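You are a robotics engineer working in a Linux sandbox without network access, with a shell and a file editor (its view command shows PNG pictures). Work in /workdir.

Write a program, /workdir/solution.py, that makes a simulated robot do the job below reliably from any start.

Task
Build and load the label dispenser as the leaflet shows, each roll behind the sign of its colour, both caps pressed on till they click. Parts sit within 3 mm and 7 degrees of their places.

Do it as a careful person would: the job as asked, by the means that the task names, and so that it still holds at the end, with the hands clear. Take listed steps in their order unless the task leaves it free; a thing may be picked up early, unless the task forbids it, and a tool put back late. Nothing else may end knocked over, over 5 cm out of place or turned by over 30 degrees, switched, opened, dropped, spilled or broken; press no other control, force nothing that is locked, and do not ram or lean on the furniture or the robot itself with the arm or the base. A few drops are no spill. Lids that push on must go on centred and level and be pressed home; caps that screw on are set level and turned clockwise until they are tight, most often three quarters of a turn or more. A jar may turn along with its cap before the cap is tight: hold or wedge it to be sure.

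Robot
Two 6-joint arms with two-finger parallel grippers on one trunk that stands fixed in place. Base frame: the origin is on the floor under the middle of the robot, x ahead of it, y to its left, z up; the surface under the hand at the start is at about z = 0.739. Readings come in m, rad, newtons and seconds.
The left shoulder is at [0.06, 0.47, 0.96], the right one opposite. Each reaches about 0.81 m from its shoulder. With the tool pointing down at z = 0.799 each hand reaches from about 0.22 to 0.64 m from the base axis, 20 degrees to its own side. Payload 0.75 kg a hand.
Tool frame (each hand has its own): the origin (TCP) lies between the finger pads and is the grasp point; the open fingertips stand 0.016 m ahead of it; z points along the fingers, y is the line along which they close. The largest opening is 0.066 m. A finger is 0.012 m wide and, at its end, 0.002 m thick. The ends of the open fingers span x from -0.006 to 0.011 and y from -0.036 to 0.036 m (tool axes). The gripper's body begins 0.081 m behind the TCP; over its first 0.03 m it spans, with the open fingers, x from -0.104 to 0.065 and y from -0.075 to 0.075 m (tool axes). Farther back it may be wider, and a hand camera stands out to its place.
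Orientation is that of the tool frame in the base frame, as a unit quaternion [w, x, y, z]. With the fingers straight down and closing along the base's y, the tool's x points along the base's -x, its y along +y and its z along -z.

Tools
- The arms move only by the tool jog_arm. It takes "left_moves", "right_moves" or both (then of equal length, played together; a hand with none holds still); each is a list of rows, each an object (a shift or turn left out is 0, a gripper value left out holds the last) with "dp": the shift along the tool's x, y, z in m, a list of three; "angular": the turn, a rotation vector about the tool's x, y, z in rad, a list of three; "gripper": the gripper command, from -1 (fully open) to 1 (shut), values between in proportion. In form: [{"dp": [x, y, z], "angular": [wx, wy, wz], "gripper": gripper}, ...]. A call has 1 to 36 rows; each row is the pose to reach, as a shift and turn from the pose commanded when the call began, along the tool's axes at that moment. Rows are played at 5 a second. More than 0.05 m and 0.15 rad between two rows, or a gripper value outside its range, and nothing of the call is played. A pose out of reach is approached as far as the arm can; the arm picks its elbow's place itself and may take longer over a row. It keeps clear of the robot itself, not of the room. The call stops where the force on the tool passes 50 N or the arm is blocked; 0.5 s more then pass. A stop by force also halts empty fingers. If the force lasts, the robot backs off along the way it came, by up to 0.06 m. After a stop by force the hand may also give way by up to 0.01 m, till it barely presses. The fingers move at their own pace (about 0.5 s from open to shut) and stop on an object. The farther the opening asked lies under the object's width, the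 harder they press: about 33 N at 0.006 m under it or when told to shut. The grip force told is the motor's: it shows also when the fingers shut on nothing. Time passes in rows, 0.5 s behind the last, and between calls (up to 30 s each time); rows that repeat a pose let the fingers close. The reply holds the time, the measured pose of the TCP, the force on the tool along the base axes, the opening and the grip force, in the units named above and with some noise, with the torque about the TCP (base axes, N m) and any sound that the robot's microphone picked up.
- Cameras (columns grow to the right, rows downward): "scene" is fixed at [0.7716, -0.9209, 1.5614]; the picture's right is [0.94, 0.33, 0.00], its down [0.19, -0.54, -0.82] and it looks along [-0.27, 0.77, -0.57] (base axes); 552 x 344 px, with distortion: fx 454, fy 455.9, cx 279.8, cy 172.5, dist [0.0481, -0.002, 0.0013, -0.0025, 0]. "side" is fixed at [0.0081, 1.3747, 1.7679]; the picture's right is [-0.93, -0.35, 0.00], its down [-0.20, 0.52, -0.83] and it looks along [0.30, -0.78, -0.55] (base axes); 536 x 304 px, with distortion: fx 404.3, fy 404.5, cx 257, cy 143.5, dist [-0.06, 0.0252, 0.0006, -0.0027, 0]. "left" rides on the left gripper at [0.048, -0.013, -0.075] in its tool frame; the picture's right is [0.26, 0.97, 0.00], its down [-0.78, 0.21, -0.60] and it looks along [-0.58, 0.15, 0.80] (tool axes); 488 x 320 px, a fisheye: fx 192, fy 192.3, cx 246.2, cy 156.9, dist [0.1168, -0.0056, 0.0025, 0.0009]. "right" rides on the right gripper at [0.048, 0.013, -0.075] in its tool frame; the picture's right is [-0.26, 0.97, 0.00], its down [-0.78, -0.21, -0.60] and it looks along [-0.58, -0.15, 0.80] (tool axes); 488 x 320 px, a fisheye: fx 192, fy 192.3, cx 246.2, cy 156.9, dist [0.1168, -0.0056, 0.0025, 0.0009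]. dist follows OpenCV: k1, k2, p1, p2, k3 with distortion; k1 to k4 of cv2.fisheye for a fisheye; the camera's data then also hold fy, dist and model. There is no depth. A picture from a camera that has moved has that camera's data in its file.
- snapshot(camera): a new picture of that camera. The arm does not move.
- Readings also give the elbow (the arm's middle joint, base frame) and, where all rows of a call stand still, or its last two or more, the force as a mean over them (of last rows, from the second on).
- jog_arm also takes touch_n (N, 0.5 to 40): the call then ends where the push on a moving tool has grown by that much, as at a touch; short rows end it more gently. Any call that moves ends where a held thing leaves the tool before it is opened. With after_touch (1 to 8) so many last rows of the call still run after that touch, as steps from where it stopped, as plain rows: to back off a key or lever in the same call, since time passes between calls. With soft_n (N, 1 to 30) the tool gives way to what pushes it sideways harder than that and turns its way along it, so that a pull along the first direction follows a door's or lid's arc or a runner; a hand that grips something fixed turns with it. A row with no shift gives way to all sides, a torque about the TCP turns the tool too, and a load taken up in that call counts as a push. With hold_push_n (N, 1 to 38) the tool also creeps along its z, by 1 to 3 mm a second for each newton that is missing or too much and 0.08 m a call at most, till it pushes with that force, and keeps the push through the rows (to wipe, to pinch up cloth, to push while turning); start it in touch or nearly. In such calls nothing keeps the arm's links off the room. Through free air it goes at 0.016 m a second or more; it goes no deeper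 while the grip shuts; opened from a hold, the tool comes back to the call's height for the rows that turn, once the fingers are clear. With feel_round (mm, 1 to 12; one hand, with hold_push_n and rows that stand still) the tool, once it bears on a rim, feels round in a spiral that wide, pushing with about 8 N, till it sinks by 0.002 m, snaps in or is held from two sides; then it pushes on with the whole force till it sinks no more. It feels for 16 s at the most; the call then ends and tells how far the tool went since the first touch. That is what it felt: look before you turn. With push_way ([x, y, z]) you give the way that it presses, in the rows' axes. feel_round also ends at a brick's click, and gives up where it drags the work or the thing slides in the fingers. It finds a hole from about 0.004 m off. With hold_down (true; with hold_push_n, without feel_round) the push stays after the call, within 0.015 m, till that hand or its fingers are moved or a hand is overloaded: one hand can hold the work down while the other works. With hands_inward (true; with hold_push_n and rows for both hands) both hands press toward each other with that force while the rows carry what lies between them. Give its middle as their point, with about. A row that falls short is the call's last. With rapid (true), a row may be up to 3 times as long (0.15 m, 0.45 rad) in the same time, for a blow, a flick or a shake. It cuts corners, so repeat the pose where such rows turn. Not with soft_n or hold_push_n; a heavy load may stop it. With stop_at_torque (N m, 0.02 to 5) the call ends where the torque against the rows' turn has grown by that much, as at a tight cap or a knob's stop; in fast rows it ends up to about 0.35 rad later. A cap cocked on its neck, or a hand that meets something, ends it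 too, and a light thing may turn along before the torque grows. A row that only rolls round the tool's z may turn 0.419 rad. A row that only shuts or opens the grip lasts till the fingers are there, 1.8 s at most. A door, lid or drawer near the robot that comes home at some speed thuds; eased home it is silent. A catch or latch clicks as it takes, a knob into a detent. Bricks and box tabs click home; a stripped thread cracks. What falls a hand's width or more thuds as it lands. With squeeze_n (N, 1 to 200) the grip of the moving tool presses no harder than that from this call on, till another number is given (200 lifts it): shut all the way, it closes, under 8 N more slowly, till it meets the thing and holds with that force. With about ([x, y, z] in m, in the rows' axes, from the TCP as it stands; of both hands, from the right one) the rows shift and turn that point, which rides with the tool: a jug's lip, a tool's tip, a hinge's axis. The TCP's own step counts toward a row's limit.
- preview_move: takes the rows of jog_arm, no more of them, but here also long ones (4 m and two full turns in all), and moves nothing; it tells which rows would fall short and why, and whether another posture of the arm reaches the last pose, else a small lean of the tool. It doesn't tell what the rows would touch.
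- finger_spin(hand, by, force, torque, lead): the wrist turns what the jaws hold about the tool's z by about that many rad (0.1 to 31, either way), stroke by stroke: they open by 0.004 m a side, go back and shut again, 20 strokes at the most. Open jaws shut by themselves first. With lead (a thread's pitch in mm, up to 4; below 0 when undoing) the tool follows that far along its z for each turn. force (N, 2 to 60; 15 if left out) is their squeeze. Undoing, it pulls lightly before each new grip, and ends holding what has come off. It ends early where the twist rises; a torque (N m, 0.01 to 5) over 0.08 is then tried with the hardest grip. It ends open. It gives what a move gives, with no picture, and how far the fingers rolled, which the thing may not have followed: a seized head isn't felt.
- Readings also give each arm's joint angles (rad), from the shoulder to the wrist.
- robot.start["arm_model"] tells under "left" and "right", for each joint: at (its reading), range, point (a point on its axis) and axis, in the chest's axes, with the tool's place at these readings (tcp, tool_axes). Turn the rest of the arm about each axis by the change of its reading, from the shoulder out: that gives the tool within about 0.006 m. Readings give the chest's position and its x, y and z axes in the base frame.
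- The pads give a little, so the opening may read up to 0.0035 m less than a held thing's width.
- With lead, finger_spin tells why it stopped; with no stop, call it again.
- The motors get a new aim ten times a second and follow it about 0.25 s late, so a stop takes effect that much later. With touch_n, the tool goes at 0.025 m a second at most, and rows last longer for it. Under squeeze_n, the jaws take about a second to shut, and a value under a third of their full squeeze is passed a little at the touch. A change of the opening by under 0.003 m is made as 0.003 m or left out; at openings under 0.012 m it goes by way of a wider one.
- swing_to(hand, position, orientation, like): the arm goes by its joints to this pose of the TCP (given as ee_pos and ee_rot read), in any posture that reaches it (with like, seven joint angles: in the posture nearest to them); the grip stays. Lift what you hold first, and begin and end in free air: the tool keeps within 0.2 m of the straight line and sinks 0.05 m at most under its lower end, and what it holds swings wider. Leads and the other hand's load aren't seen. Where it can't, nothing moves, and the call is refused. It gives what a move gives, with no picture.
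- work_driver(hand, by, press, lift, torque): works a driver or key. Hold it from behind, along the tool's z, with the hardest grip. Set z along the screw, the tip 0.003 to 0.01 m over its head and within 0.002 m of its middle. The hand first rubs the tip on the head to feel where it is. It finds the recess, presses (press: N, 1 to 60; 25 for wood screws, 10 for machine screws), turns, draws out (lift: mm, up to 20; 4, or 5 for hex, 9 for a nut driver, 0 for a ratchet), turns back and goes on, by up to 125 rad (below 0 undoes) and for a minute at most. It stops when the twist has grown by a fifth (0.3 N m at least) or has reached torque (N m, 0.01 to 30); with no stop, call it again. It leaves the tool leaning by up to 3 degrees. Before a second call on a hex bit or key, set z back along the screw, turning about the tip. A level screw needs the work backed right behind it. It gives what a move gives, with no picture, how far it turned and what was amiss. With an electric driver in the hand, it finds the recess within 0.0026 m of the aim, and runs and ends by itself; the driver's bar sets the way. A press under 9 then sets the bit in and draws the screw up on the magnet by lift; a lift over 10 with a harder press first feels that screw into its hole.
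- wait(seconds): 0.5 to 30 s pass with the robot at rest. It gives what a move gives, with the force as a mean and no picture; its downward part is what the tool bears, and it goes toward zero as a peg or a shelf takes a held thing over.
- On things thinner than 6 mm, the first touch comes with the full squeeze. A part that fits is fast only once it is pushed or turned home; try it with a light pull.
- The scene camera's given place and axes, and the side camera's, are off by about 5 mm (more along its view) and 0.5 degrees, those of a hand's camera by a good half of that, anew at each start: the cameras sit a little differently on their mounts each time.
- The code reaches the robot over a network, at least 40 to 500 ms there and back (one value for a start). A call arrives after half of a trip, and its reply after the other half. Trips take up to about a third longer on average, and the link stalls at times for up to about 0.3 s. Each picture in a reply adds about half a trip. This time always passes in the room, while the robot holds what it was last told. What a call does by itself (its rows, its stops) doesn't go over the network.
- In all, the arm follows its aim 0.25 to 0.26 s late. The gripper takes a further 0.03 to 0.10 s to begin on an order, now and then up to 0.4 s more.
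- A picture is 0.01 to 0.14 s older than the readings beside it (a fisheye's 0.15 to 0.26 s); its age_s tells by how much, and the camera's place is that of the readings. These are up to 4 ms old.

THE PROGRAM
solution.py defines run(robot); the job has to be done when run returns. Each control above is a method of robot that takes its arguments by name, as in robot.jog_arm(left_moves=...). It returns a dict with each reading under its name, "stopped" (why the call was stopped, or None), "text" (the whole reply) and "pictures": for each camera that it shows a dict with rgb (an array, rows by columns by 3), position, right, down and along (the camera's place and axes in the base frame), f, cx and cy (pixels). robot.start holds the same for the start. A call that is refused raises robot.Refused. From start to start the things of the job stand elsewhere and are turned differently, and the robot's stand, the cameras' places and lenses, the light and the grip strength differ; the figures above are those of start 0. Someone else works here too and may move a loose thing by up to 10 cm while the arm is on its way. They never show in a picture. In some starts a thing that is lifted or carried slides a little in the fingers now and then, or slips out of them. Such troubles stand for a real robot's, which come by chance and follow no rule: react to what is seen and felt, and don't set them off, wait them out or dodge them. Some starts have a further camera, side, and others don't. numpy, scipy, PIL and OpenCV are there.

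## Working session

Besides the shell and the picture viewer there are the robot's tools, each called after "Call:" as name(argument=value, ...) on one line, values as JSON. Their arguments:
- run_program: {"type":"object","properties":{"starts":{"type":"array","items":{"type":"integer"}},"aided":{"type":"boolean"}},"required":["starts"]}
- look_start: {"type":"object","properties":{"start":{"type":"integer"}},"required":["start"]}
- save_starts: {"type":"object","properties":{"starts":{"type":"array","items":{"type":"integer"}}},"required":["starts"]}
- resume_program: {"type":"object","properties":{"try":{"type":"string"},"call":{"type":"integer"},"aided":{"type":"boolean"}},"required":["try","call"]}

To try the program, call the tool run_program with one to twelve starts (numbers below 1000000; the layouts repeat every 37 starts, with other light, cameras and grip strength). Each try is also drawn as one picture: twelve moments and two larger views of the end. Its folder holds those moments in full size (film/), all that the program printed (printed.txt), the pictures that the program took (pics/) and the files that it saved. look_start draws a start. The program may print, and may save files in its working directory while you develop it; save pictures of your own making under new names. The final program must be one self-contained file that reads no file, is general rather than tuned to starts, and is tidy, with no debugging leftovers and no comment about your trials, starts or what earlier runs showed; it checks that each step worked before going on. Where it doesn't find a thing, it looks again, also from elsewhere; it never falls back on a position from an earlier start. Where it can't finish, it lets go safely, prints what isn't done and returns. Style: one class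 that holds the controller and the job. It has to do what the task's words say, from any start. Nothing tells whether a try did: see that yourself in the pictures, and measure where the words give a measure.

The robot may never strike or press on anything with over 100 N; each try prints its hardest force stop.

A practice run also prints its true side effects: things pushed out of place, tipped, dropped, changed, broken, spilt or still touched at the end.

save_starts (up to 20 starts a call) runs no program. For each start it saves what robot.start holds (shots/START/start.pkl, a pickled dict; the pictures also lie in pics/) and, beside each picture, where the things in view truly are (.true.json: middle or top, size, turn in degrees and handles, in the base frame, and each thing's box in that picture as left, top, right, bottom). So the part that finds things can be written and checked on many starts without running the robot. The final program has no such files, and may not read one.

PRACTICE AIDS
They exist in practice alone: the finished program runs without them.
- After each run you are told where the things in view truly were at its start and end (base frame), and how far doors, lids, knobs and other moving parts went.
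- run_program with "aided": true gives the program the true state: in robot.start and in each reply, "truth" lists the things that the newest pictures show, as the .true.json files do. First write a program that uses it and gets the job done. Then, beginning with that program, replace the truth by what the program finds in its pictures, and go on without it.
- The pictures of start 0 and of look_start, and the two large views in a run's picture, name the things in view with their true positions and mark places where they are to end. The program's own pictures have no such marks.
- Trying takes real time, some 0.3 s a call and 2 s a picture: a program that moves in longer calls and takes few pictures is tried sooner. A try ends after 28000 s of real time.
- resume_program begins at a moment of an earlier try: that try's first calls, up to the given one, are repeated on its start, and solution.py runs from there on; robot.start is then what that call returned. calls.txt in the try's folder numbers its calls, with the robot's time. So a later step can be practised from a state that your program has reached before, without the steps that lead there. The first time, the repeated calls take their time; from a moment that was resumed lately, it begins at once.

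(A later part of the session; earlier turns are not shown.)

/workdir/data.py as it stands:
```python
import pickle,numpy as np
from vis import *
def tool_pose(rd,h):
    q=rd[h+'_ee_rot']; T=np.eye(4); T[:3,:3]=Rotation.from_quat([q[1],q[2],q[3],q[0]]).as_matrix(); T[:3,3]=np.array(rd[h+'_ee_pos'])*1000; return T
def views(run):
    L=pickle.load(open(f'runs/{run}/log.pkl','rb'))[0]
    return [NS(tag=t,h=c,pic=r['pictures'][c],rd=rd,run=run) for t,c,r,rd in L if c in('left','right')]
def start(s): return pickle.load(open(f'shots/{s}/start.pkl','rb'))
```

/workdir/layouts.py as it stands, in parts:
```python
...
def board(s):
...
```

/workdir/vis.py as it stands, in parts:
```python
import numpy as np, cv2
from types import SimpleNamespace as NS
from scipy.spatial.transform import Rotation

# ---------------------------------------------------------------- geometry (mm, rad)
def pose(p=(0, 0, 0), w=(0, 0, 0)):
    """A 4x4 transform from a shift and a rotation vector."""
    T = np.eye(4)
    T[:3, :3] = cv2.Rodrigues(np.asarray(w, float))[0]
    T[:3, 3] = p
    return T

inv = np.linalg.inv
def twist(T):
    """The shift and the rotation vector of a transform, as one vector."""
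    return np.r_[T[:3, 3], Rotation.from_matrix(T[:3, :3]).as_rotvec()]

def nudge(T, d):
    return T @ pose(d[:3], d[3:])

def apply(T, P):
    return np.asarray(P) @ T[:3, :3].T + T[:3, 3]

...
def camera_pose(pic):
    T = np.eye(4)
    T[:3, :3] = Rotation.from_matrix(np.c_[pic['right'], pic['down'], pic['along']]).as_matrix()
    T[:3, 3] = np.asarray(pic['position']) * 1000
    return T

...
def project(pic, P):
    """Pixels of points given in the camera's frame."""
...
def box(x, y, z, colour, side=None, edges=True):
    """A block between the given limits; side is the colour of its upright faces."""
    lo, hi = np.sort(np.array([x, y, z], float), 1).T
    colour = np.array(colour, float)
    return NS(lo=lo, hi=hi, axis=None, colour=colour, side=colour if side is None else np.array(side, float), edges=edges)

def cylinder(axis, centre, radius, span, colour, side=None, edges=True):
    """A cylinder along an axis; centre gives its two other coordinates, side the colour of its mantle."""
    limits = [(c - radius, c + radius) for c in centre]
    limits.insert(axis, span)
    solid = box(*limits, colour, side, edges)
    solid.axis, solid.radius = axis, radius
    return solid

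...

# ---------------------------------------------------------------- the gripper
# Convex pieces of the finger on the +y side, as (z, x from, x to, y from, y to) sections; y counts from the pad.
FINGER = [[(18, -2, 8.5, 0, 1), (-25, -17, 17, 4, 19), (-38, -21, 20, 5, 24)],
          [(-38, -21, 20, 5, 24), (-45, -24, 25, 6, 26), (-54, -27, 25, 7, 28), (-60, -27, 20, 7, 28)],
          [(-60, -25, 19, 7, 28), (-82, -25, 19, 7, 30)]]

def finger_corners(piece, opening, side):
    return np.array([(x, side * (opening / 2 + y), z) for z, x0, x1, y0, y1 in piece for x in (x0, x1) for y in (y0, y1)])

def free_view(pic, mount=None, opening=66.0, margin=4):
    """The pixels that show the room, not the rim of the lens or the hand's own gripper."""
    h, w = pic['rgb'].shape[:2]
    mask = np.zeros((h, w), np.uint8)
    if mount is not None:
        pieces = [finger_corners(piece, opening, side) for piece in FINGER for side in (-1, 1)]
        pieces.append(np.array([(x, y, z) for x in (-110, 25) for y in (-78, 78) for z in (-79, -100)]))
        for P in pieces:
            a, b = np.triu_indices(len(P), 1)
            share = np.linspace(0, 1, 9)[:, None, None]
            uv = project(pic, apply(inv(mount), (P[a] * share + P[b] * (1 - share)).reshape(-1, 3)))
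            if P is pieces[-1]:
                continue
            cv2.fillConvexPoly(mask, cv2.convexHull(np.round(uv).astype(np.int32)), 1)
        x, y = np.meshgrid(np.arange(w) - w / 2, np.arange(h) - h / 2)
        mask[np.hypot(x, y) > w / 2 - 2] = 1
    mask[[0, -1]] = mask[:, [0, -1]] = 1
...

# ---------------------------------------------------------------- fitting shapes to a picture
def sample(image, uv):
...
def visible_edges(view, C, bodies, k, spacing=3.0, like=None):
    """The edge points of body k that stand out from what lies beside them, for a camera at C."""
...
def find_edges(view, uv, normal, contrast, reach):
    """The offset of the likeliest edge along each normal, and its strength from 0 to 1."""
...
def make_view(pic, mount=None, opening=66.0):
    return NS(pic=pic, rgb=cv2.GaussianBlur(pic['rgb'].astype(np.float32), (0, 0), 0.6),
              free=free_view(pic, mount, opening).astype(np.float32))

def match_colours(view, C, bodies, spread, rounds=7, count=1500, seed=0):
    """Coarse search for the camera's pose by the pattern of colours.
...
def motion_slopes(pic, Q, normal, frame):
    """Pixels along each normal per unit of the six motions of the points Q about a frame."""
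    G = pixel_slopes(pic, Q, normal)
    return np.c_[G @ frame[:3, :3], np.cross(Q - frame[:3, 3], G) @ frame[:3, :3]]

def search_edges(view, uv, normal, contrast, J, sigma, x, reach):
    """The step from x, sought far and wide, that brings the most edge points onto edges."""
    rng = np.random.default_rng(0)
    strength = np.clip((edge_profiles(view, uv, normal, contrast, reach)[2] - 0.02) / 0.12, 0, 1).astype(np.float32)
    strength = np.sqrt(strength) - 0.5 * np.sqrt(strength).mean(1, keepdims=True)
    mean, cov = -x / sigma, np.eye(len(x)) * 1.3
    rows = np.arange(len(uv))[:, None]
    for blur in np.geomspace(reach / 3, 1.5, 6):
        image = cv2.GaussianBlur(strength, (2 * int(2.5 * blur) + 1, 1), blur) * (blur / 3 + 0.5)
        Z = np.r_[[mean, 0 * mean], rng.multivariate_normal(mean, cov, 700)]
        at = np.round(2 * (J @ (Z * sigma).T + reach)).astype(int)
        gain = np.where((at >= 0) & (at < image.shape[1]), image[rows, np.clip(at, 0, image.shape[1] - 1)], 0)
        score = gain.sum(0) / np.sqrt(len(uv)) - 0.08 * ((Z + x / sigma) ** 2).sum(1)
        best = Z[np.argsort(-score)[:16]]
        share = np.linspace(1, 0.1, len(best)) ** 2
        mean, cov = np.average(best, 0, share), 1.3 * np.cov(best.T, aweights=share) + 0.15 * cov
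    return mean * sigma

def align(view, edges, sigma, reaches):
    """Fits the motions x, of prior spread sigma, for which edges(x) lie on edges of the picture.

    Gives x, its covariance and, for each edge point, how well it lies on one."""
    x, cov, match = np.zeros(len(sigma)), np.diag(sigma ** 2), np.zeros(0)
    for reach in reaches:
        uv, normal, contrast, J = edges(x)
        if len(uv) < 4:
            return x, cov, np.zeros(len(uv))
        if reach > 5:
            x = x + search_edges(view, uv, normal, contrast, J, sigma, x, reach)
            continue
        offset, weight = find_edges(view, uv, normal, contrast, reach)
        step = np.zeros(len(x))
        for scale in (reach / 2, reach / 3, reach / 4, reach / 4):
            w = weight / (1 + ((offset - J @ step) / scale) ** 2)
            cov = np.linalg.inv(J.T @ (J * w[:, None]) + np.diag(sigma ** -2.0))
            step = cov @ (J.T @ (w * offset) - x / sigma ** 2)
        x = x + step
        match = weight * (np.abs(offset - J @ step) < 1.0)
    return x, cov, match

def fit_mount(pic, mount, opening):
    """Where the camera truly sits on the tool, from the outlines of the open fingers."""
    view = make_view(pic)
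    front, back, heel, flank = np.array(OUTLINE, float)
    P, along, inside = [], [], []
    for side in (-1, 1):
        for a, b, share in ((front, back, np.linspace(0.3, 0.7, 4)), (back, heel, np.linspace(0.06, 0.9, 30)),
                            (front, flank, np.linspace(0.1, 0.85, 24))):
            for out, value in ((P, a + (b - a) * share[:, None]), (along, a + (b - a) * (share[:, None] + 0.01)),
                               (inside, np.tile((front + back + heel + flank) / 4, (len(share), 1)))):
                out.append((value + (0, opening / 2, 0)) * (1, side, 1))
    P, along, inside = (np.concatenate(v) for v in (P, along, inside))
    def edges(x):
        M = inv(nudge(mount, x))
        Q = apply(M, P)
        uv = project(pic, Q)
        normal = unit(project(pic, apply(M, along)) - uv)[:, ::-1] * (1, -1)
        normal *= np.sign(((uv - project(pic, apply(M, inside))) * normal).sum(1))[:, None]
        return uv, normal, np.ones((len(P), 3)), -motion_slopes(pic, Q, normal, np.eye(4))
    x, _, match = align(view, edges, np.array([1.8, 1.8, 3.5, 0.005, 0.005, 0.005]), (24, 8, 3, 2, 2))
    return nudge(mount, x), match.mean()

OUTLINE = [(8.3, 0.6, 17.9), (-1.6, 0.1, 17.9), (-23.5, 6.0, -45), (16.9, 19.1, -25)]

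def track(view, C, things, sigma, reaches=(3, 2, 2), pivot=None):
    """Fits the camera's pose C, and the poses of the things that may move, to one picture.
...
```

```bash
cd /workdir && python3 - <<'EOF'
s=open('vis.py').read()
head,rest=s.split("# ---------------------------------------------------------------- the gripper")
a=rest.index("def align(")
b=rest.index("def fit_mount")
c=rest.index("OUTLINE = [")
mid=rest[rest.index("# ---------------------------------------------------------------- fitting shapes"):a]
grip='''# ---------------------------------------------------------------- the gripper
# The finger on the +y side as convex pieces of (z, x from, x to, y from, y to) sections; y counts from the pad.
FINGER = [[(18, -2, 8.5, 0, 1), (-25, -17, 17, 4, 19), (-38, -21, 20, 5, 24)],
          [(-38, -21, 20, 5, 24), (-45, -24, 25, 6, 26), (-54, -27, 25, 7, 28), (-60, -27, 20, 7, 28)],
          [(-60, -25, 19, 7, 28), (-82, -25, 19, 7, 30)]]
# The corners of that finger's outline as its own camera sees it.
OUTLINE = [(8.3, 0.6, 17.9), (-1.6, 0.1, 17.9), (-23.5, 6.0, -45), (16.9, 19.1, -25)]

def free_view(pic, mount, opening):
    """The pixels that show the room, not the rim of the lens or the hand's own fingers."""
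    h, w = pic['rgb'].shape[:2]
    mask = np.zeros((h, w), np.uint8)
    if mount is not None:
        share = np.linspace(0, 1, 9)[:, None, None]
        for piece, side in product(FINGER, (-1, 1)):
            P = np.array([(x, side * (opening / 2 + y), z) for z, *limits in piece for x in limits[:2] for y in limits[2:]])
            a, b = np.triu_indices(len(P), 1)
            uv = project(pic, apply(inv(mount), (P[a] * share + P[b] * (1 - share)).reshape(-1, 3)))
            cv2.fillConvexPoly(mask, cv2.convexHull(np.round(uv).astype(np.int32)), 1)
        x, y = np.meshgrid(np.arange(w) - w / 2, np.arange(h) - h / 2)
        mask[np.hypot(x, y) > w / 2 - 2] = 1
    mask[[0, -1]] = mask[:, [0, -1]] = 1
    return cv2.dilate(mask, cv2.getStructuringElement(cv2.MORPH_ELLIPSE, (9, 9))) == 0

'''
mid=mid.replace('''def search_edges(view, uv, normal, contrast, J, sigma, x, reach):''','''def search_edges(view, uv, normal, contrast, J, x, reach):''')
mid=mid.replace("mean, cov = -x / sigma, np.eye(len(x)) * 1.3","mean, cov = -x, np.eye(len(x)) * 1.3").replace("(J @ (Z * sigma).T + reach)","(J @ Z.T + reach)").replace("((Z + x / sigma) ** 2)","((Z + x) ** 2)").replace("return mean * sigma","return mean")
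tail='''def align(view, edges, spread, reaches):
    """Fits the motions spread @ x, x being standard normal, for which edges() lie on edges of the picture.

    Gives the motions, their covariance and, for each edge point, how well it lies on one."""
    eye = np.eye(len(spread))
    x, cov, match = np.zeros(len(spread)), eye, np.zeros(0)
    for reach in reaches:
        uv, normal, contrast, J = edges(spread @ x)
        J = J @ spread
        if len(uv) < 4:
            match = np.zeros(len(uv))
            break
        if reach > 5:
            x = x + search_edges(view, uv, normal, contrast, J, x, reach)
            continue
        offset, weight = find_edges(view, uv, normal, contrast, reach)
        step = np.zeros(len(x))
        for scale in (reach / 2, reach / 3, reach / 4, reach / 4):
            w = weight / (1 + ((offset - J @ step) / scale) ** 2)
            cov = inv(J.T @ (J * w[:, None]) + eye)
            step = cov @ (J.T @ (w * offset) - x)
        x = x + step
        match = weight * (np.abs(offset - J @ step) < 1.0)
    return spread @ x, spread @ cov @ spread.T, match

'''+rest[b:c].replace("np.array([1.8, 1.8, 3.5, 0.005, 0.005, 0.005])","np.diag([1.8, 1.8, 3.5, 0.005, 0.005, 0.005])")+'''def track(view, bodies, used, motions, reaches):
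    """Fits motions of (solids, pose) bodies to the edges that those numbered in used show in a view.

    A motion is (numbers of the bodies that it moves, its frame, its 6x6 spread in that frame).
    Gives each motion as a twist in its frame, the first one's covariance, the number of edge points
    in view and the share of them that were found."""
    C, last = view.camera, NS(x=None)
    def edges(x):
        poses, frames = [T for _, T in bodies], []
        for (members, F, _), d in reversed(list(zip(motions, x.reshape(-1, 6)))):
            shift = nudge(F, d) @ inv(F)
            poses = [shift @ T if k in members else T for k, T in enumerate(poses)]
            frames.insert(0, inv(C) @ nudge(F, d))
        if last.x is None or np.abs(last.J @ (x - last.x)).max(initial=0) > 2.5:
            moved = [(solids, T) for (solids, _), T in zip(bodies, poses)]
            last.x, last.sets = x, {k: visible_edges(view, C, moved, k) for k in used}
        owner = np.concatenate([np.full(len(e.P), k) for k, e in last.sets.items()])
        Q = np.concatenate([apply(inv(C) @ poses[k], e.P) for k, e in last.sets.items()])
        normal, contrast = (np.concatenate([getattr(e, a) for e in last.sets.values()]) for a in ('normal', 'contrast'))
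        last.J = np.hstack([motion_slopes(view.pic, Q, normal, F) * np.isin(owner, members)[:, None]
                            for (members, _, _), F in zip(motions, frames)])
        return project(view.pic, Q), normal, contrast, last.J
    x, cov, match = align(view, edges, block_diag(*(spread for _, _, spread in motions)), reaches)
    return NS(twists=x.reshape(-1, 6), cov=cov[:6, :6], seen=len(match), match=match.sum() / max(len(match), 1))
'''
head=head.replace('''import numpy as np, cv2
from types import SimpleNamespace as NS
from scipy.spatial.transform import Rotation
''','''from functools import lru_cache
from itertools import product
from types import SimpleNamespace as NS

import cv2
import numpy as np
from scipy.linalg import block_diag
from scipy.spatial.transform import Rotation
''')
open('vis.py','w').write(head+grip+mid+tail)
EOF
cat > kit.py <<'EOF'
from kin import *
# ---------------------------------------------------------------- the kit
# The board's frame: origin on the middle of its top, x away from the robot, y to the robot's left.
GREY, TABLE, WOOD, DARK_WOOD = (135, 138, 138), (70, 120, 95), (150, 120, 75), (110, 85, 50)
SLATE, BLACK, WHITE, STEEL, RUBBER = (48, 56, 68), (8, 8, 10), (195, 195, 182), (175, 180, 185), (42, 42, 44)
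COLOURS = dict(red=(175, 45, 50), yellow=(185, 155, 30), green=(50, 135, 65))
LANES = dict(red=60, yellow=0, green=-60)
SLOTS = (90, 30, -30, -90)
DOWN = pose(w=(0, np.pi, 0))
PINCH = np.array([2.5, 0, 9])

def about(middle, half):
    return middle - half, middle + half

BOARD = [box((-900, 900), (-1200, 1200), (-40, -12), TABLE, edges=False),
         box((-150, 150), (-390, 390), (-12, 0), GREY, DARK_WOOD),
         box((17, 133), (175, 345), (0, 10), WOOD),
         *(box(about(40 + s * 90.8, 3.8), (-134.5, 134.5), (0, 6), WOOD) for s in (-1, 1)),
         *(box((-47, 127), about(s * 130.8, 3.8), (0, 6), WOOD) for s in (-1, 1)),
         *(box((-120, -20), about(y, 4), (0, 16), WOOD) for y in (180, 340)),
         *(box(about(-105, 18), about(y, 3.8), (0, 8), WOOD) for y in (-65, 65)),
         *(box(about(-20, 6.3), about(y, 22), (0, 7), DARK_WOOD) for y in (-190, -265, -340)),
         *(box(about(85, 22), about(y, 20), (0, 6), DARK_WOOD) for y in (-180, -265, -350))]
BASE = [box((-85, 85), (-125, 125), (0, 18), SLATE),
        *(box(about(24, 50.6), about(y, 3), (18, 18.02), BLACK) for y in SLOTS),
        *(cylinder(2, (-64, y), 11, (18, 28), SLATE, (30, 34, 40)) for y in (-98, 98)),
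        *(cylinder(2, (-64, y), 3, (28, 49), STEEL, (130, 130, 130)) for y in (-98, 98))]
LEAFLET = [box((178, 400), (-600, 600), (-12, 330), WHITE)]

def grasps(axis, width, points, angles):
    """Tool poses in a part's frame that pinch it along an axis at points, leaning by angles from above."""
    out = []
    for point, angle, flip in product(points, np.radians(angles), (0, 1)):
        T = pose(point, np.eye(3)[axis] * angle) @ pose(w=(0, 0, np.pi * (flip + (axis == 0) / 2)))
        out.append((T @ DOWN @ pose(-PINCH), width))
    return out

def spins(axis, count):
    return [pose(w=np.eye(3)[axis] * 2 * np.pi * k / count) for k in range(count)]

def kind(solids, grips, turns, weight, middle, depth):
    """A kind of part: its shape, grasps, symmetries, weight in N, centre of mass and how deep it sits."""
    return NS(solids=solids, grasps=np.array([g for g, _ in grips]), widths=np.array([w for _, w in grips]),
              turns=np.array(turns), weight=weight, middle=np.array(middle, float), depth=depth)

LEANS = np.arange(-75, 76, 5)
DIVIDER = kind([box((-50, 50), (-2.6, 2.6), (0, 39.3), WHITE),
                *(box(x, (-2.6, 2.6), (39.3, 55), WHITE) for x in ((-50, -32.8), (-19.2, 19.2), (32.8, 50)))],
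               grasps(1, 5, [(x, 0, 35) for x in (-40, -20, 0, 20, 40)], LEANS), spins(2, 2), 0.35, (0, 0, 26), 10)
ROLLER = kind([cylinder(1, (0, 0), 6, (-95, 95), STEEL, (110, 112, 115), edges=False),
               *(cylinder(1, (0, 0), 8.9, (s * 95.2, s * 104), RUBBER) for s in (-1, 1))],
              grasps(0, 12, [(0, y, 0) for y in (-18, -9, 0, 9, 18)], LEANS[1::2]), spins(1, 24), 1.0, (0, 0, 0), 12)
BAR = kind([box((-11.9, 11.9), (-109.8, 109.8), (0, 12), STEEL),
            *(cylinder(2, (0, y), 4.6, (12, 12.02), (30, 30, 30)) for y in (-98, 98)),
            *(box((-3.8, 3.8), about(y, 18.7), (12, 12.02), (110, 112, 115)) for y in LANES.values())],
           grasps(0, 24, [(0, y, 7) for y in (-20, -10, 0, 10, 20)], LEANS), spins(2, 1), 1.0, (0, 0, 6), 21)
CAP = kind([cylinder(2, (0, 0), 9.4, (0, 16), (55, 55, 57))],
           grasps(0, 19, [(0, 0, 13)], LEANS), spins(2, 24), 0.05, (0, 0, 9), 9)
ROLLS = {name: kind([cylinder(1, (0, 0), 34.5, (-23, 23), colour, np.array(colour) * 0.6 + 90),
                     cylinder(1, (0, 0), 12.7, (-23.02, 23.02), (70, 45, 25))],
                    grasps(1, 46, [(0, 0, 28)], LEANS[9:-9:2]), spins(1, 36), 1.2, (0, 0, 0), 16)
         for name, colour in COLOURS.items()}
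SIGNS = {name: kind([box((-3, 3), (-18, 18), (0, 35), colour)],
                    grasps(0, 6, [(0, y, 25) for y in (-9, 0, 9)], LEANS) + grasps(1, 36, [(0, 0, 26)], LEANS),
                    spins(2, 1), 0.1, (0, 0, 17), 9)
         for name, colour in COLOURS.items()}

def parts_list():
    """The parts in the leaflet's order: name, kind, place in the kit, what it goes on, and where on that."""
    parts = [(f'divider {k + 1}', DIVIDER, (75, 192.5 + 45 * k, 0), 'base', (24, y, 8)) for k, y in enumerate(SLOTS[::-1])]
    parts += [('far roller', ROLLER, (-98, 260, 16), 'base', (50, 0, 53.3)),
              ('near roller', ROLLER, (-42, 260, 16), 'base', (-2, 0, 53.3)),
              ('guide bar', BAR, (-105, 0, 8), 'base', (-64, 0, 28)),
              ('left cap', CAP, (-100, -200, 0), 'base', (-64, 98, 40)),
              ('right cap', CAP, (-100, -270, 0), 'base', (-64, -98, 40))]
    parts += [(f'{c} roll', ROLLS[c], (85, y, 34.5), 'base', (24, LANES[c], 84.3))
              for c, y in (('yellow', -350), ('red', -265), ('green', -180))]
    parts += [(f'{c} sign', SIGNS[c], (-20, y, 0), 'guide bar', (0, LANES[c], 3))
              for c, y in (('red', -340), ('yellow', -190), ('green', -265))]
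    return parts

# ---------------------------------------------------------------- room to move
def surface(solids, step):
    """Points spread over the surfaces of solids."""
    points = []
    for s in solids:
        axes = [np.linspace(a, b, int((b - a) / step) + 2) for a, b in zip(s.lo, s.hi)]
        P = np.stack(np.meshgrid(*axes), -1).reshape(-1, 3)
        P = P[((P == s.lo) | (P == s.hi)).any(1)]
        if s.axis is not None:
            out = (P - (s.lo + s.hi) / 2) * (np.arange(3) != s.axis)
            P = P - out * np.maximum(1 - s.radius / np.maximum(np.linalg.norm(out, axis=1, keepdims=True), 1e-6), 0)
        points.append(P)
    return np.concatenate(points)

@lru_cache(None)
def gripper(opening):
    """The gripper at an opening in whole mm, as blocks and as points on them."""
    sections = np.array(FINGER[0] + FINGER[1][1:] + FINGER[2][1:], float)[::-1]
    cuts = [18, 14, 10, 5, 0, -6, -13, -22, -32, -45, -60, -81]
    fingers = []
    for (z1, z0), side in product(zip(cuts, cuts[1:]), (-1, 1)):
        x0, x1, _, y1 = (np.interp(0.7 * z0 + 0.3 * z1, sections[:, 0], column) for column in sections[:, 1:].T)
        fingers.append(box((x0, x1), (side * opening / 2, side * (opening / 2 + y1)), (z0, z1), BLACK, edges=False))
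    body = [box((-35, 35), (-75, 75), (-135, -81), BLACK, edges=False),
            box((-104, -35), (-35, 35), (-150, -81), BLACK, edges=False),
            box((35, 65), (-32, 32), (-111, -72), BLACK, edges=False),
            box((-35, 35), (-35, 35), (-235, -135), BLACK, edges=False)]
    return NS(solids=fingers + body, points=np.r_[surface(fingers, 6), surface(body, 11)])

def clearance(P, bodies, limit=12.0):
    """The least distance, up to limit, from points to (solids, pose) bodies."""
    for solids, T in bodies:
        Q = (P - T[:3, 3]) @ T[:3, :3]
        lo, hi = Q.min(0), Q.max(0)
        for s in solids:
            if max(*(s.lo - hi), *(lo - s.hi)) < limit:
                off = np.abs(Q - (s.lo + s.hi) / 2)
                d = off - (s.hi - s.lo) / 2
                if s.axis is not None:
                    d = np.c_[d[:, s.axis], np.hypot(off[:, s.axis - 1], off[:, s.axis - 2]) - s.radius]
                limit = min(limit, (np.linalg.norm(np.maximum(d, 0), axis=1) + np.minimum(d.max(1), 0)).min())
    return limit
EOF
cat > t_board.py <<'EOF'
from kit import *
from data import start
from layouts import board
import time
np.set_printoptions(suppress=True,linewidth=200,precision=1)
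bodies=[(BOARD,pose()),(BASE,pose((40,0,0)))]+[(k.solids,pose(p)) for _,k,p,_,_ in parts_list()]
for s in range(0,37):
    st=start(s); c,a=board(s); out=[]
    for cam in ('scene','side'):
        t=time.time()
        pic=st['pictures'][cam]; view=make_view(pic); K=camera_pose(pic)
        place=lambda z: inv(pose((465+70*z[0],90*z[1],752+10*z[2]),(.005*z[3],.005*z[4],.1*z[5])))@K
        C,sc=match_colours(view,place(np.zeros(6)),bodies,place)
        view.camera=C
        r=track(view,bodies,range(len(bodies)),[(range(len(bodies)),pose(),np.diag([6,6,6,.008,.008,.02]))],(3,2,2))
        W=K@inv(C)@nudge(pose(),r.twists[0]); d=twist(inv(pose(c*1000,(0,0,a)))@W)
        out.append(f'{cam} {sc:.2f} {r.match:.2f} {d[:3].round()} {np.degrees(d[5]):.1f}')
    print(s,*out)
EOF
time python3 t_board.py
```

```text
0 scene 0.81 0.82 [-5. -2.  9.] -0.1 side 0.67 0.75 [9. 1. 1.] 0.2
1 scene 0.78 0.79 [-4. -7. -0.] 0.3 side 0.49 0.62 [-1.  2. -0.] 0.1
2 scene 0.80 0.85 [ 6. 10. -9.] 0.4 side 0.78 0.81 [-3. -6. -3.] -0.0
3 scene 0.81 0.85 [8. 5. 2.] 0.4 side 0.67 0.60 [11. -4.  1.] -0.3
4 scene 0.82 0.85 [ 5. -2. -2.] -0.4 side 0.70 0.54 [-4. -1. -9.] -0.2
5 scene 0.82 0.77 [4. 2. 4.] -0.1 side 0.67 0.62 [-0. -9.  1.] -0.1
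6 scene 0.84 0.82 [-4.  9.  6.] -0.4 side 0.64 0.64 [ 6.  2. -4.] 0.1
7 scene 0.78 0.84 [ 2. 14. -8.] -0.2 side 0.76 0.80 [-5.  9.  2.] 0.2
8 scene 0.81 0.77 [13. -8.  3.] 0.1 side 0.60 0.63 [ -1.  -7. -11.] -0.2
9 scene 0.81 0.85 [ 3.  3. -0.] 0.4 side 0.74 0.76 [-3. -4. -4.] 0.1
10 scene 0.76 0.76 [-3.  2. -5.] 0.3 side 0.65 0.56 [ -2.   2. -10.] -0.1
11 scene 0.77 0.78 [ -3. -12.  -0.] 0.5 side 0.64 0.61 [ 2. -3. -5.] -0.0
12 scene 0.69 0.72 [-2.  1. -4.] 0.4 side 0.67 0.58 [  5.  -2. -11.] -0.4
13 scene 0.63 0.58 [8. 2. 5.] -0.2 side 0.67 0.67 [15.  0. -2.] -0.0
14 scene 0.82 0.77 [-9. -4. -5.] -0.2 side 0.62 0.61 [-4. -3. -8.] 0.1
15 scene 0.79 0.87 [  2.   2. -10.] 0.3 side 0.77 0.84 [-3.  6. -1.] 0.0
16 scene 0.75 0.77 [-13.  -5.  -9.] 0.6 side 0.77 0.76 [ 2. -3. -0.] 0.0
17 scene 0.67 0.62 [  2.   6. -13.] -0.1 side 0.81 0.76 [ 6.  3. -5.] -0.2
18 scene 0.75 0.70 [  0.  -1. -12.] 0.0 side 0.62 0.73 [ 2.  6. -6.] 0.3
19 scene 0.82 0.81 [-0. -9. -1.] 0.0 side 0.61 0.61 [ -5.  14. -22.] 0.8
20 scene 0.79 0.83 [ 1. -0.  1.] -0.0 side 0.67 0.70 [-8.  6. -3.] 0.2
21 scene 0.72 0.62 [ 3. -3. -6.] 0.6 side 0.67 0.75 [-11.   4.   0.] 0.1
22 scene 0.67 0.65 [ -3.  -1. -28.] -0.2 side 0.77 0.83 [ 1. -6.  2.] 0.3
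23 scene 0.78 0.79 [10. -0.  6.] 0.2 side 0.66 0.61 [-5.  7. -4.] 0.3
24 scene 0.70 0.84 [-8.  8. -2.] 0.1 side 0.66 0.66 [-2.  1. -2.] 0.3
25 scene 0.80 0.85 [-1.  5. -3.] -0.1 side 0.75 0.85 [-2.  5. -5.] 0.0
26 scene 0.66 0.64 [-4.  5. -1.] -0.0 side 0.62 0.62 [ 1. -2. -1.] 0.0
27 scene 0.77 0.76 [10. -5. -7.] -0.2 side 0.77 0.85 [-0. -1. -8.] 0.0
28 scene 0.70 0.63 [ 1.  4. -7.] -0.2 side 0.76 0.75 [-1.  0. -1.] 0.1
29 scene 0.71 0.66 [-4. 14.  7.] -0.0 side 0.77 0.81 [11.  8. -1.] -0.1
30 scene 0.77 0.83 [-3.  4. -3.] 0.3 side 0.73 0.81 [ 2.  8. -6.] 0.3
31 scene 0.78 0.80 [ 3.  3. -5.] 0.2 side 0.67 0.66 [  3.   6. -10.] -0.0
32 scene 0.70 0.75 [ 13. -13.  -8.] 0.0 side 0.79 0.82 [-5.  1. -1.] 0.0
33 scene 0.73 0.82 [13. -2.  7.] -0.1 side 0.58 0.56 [-3. 10. -6.] 0.3
34 scene 0.67 0.72 [-1.  2.  5.] 0.1 side 0.68 0.63 [  5. -22. -10.] -0.2
35 scene 0.60 0.65 [-5. -2. -2.] 0.1 side 0.83 0.80 [ 7. -1. -5.] 0.1
36 scene 0.61 0.62 [ 0. -4. -1.] 0.2 side 0.70 0.71 [ 3. -2. -6.] 0.3
real	0m47.650s
user	0m46.866s
sys	0m2.854s
```

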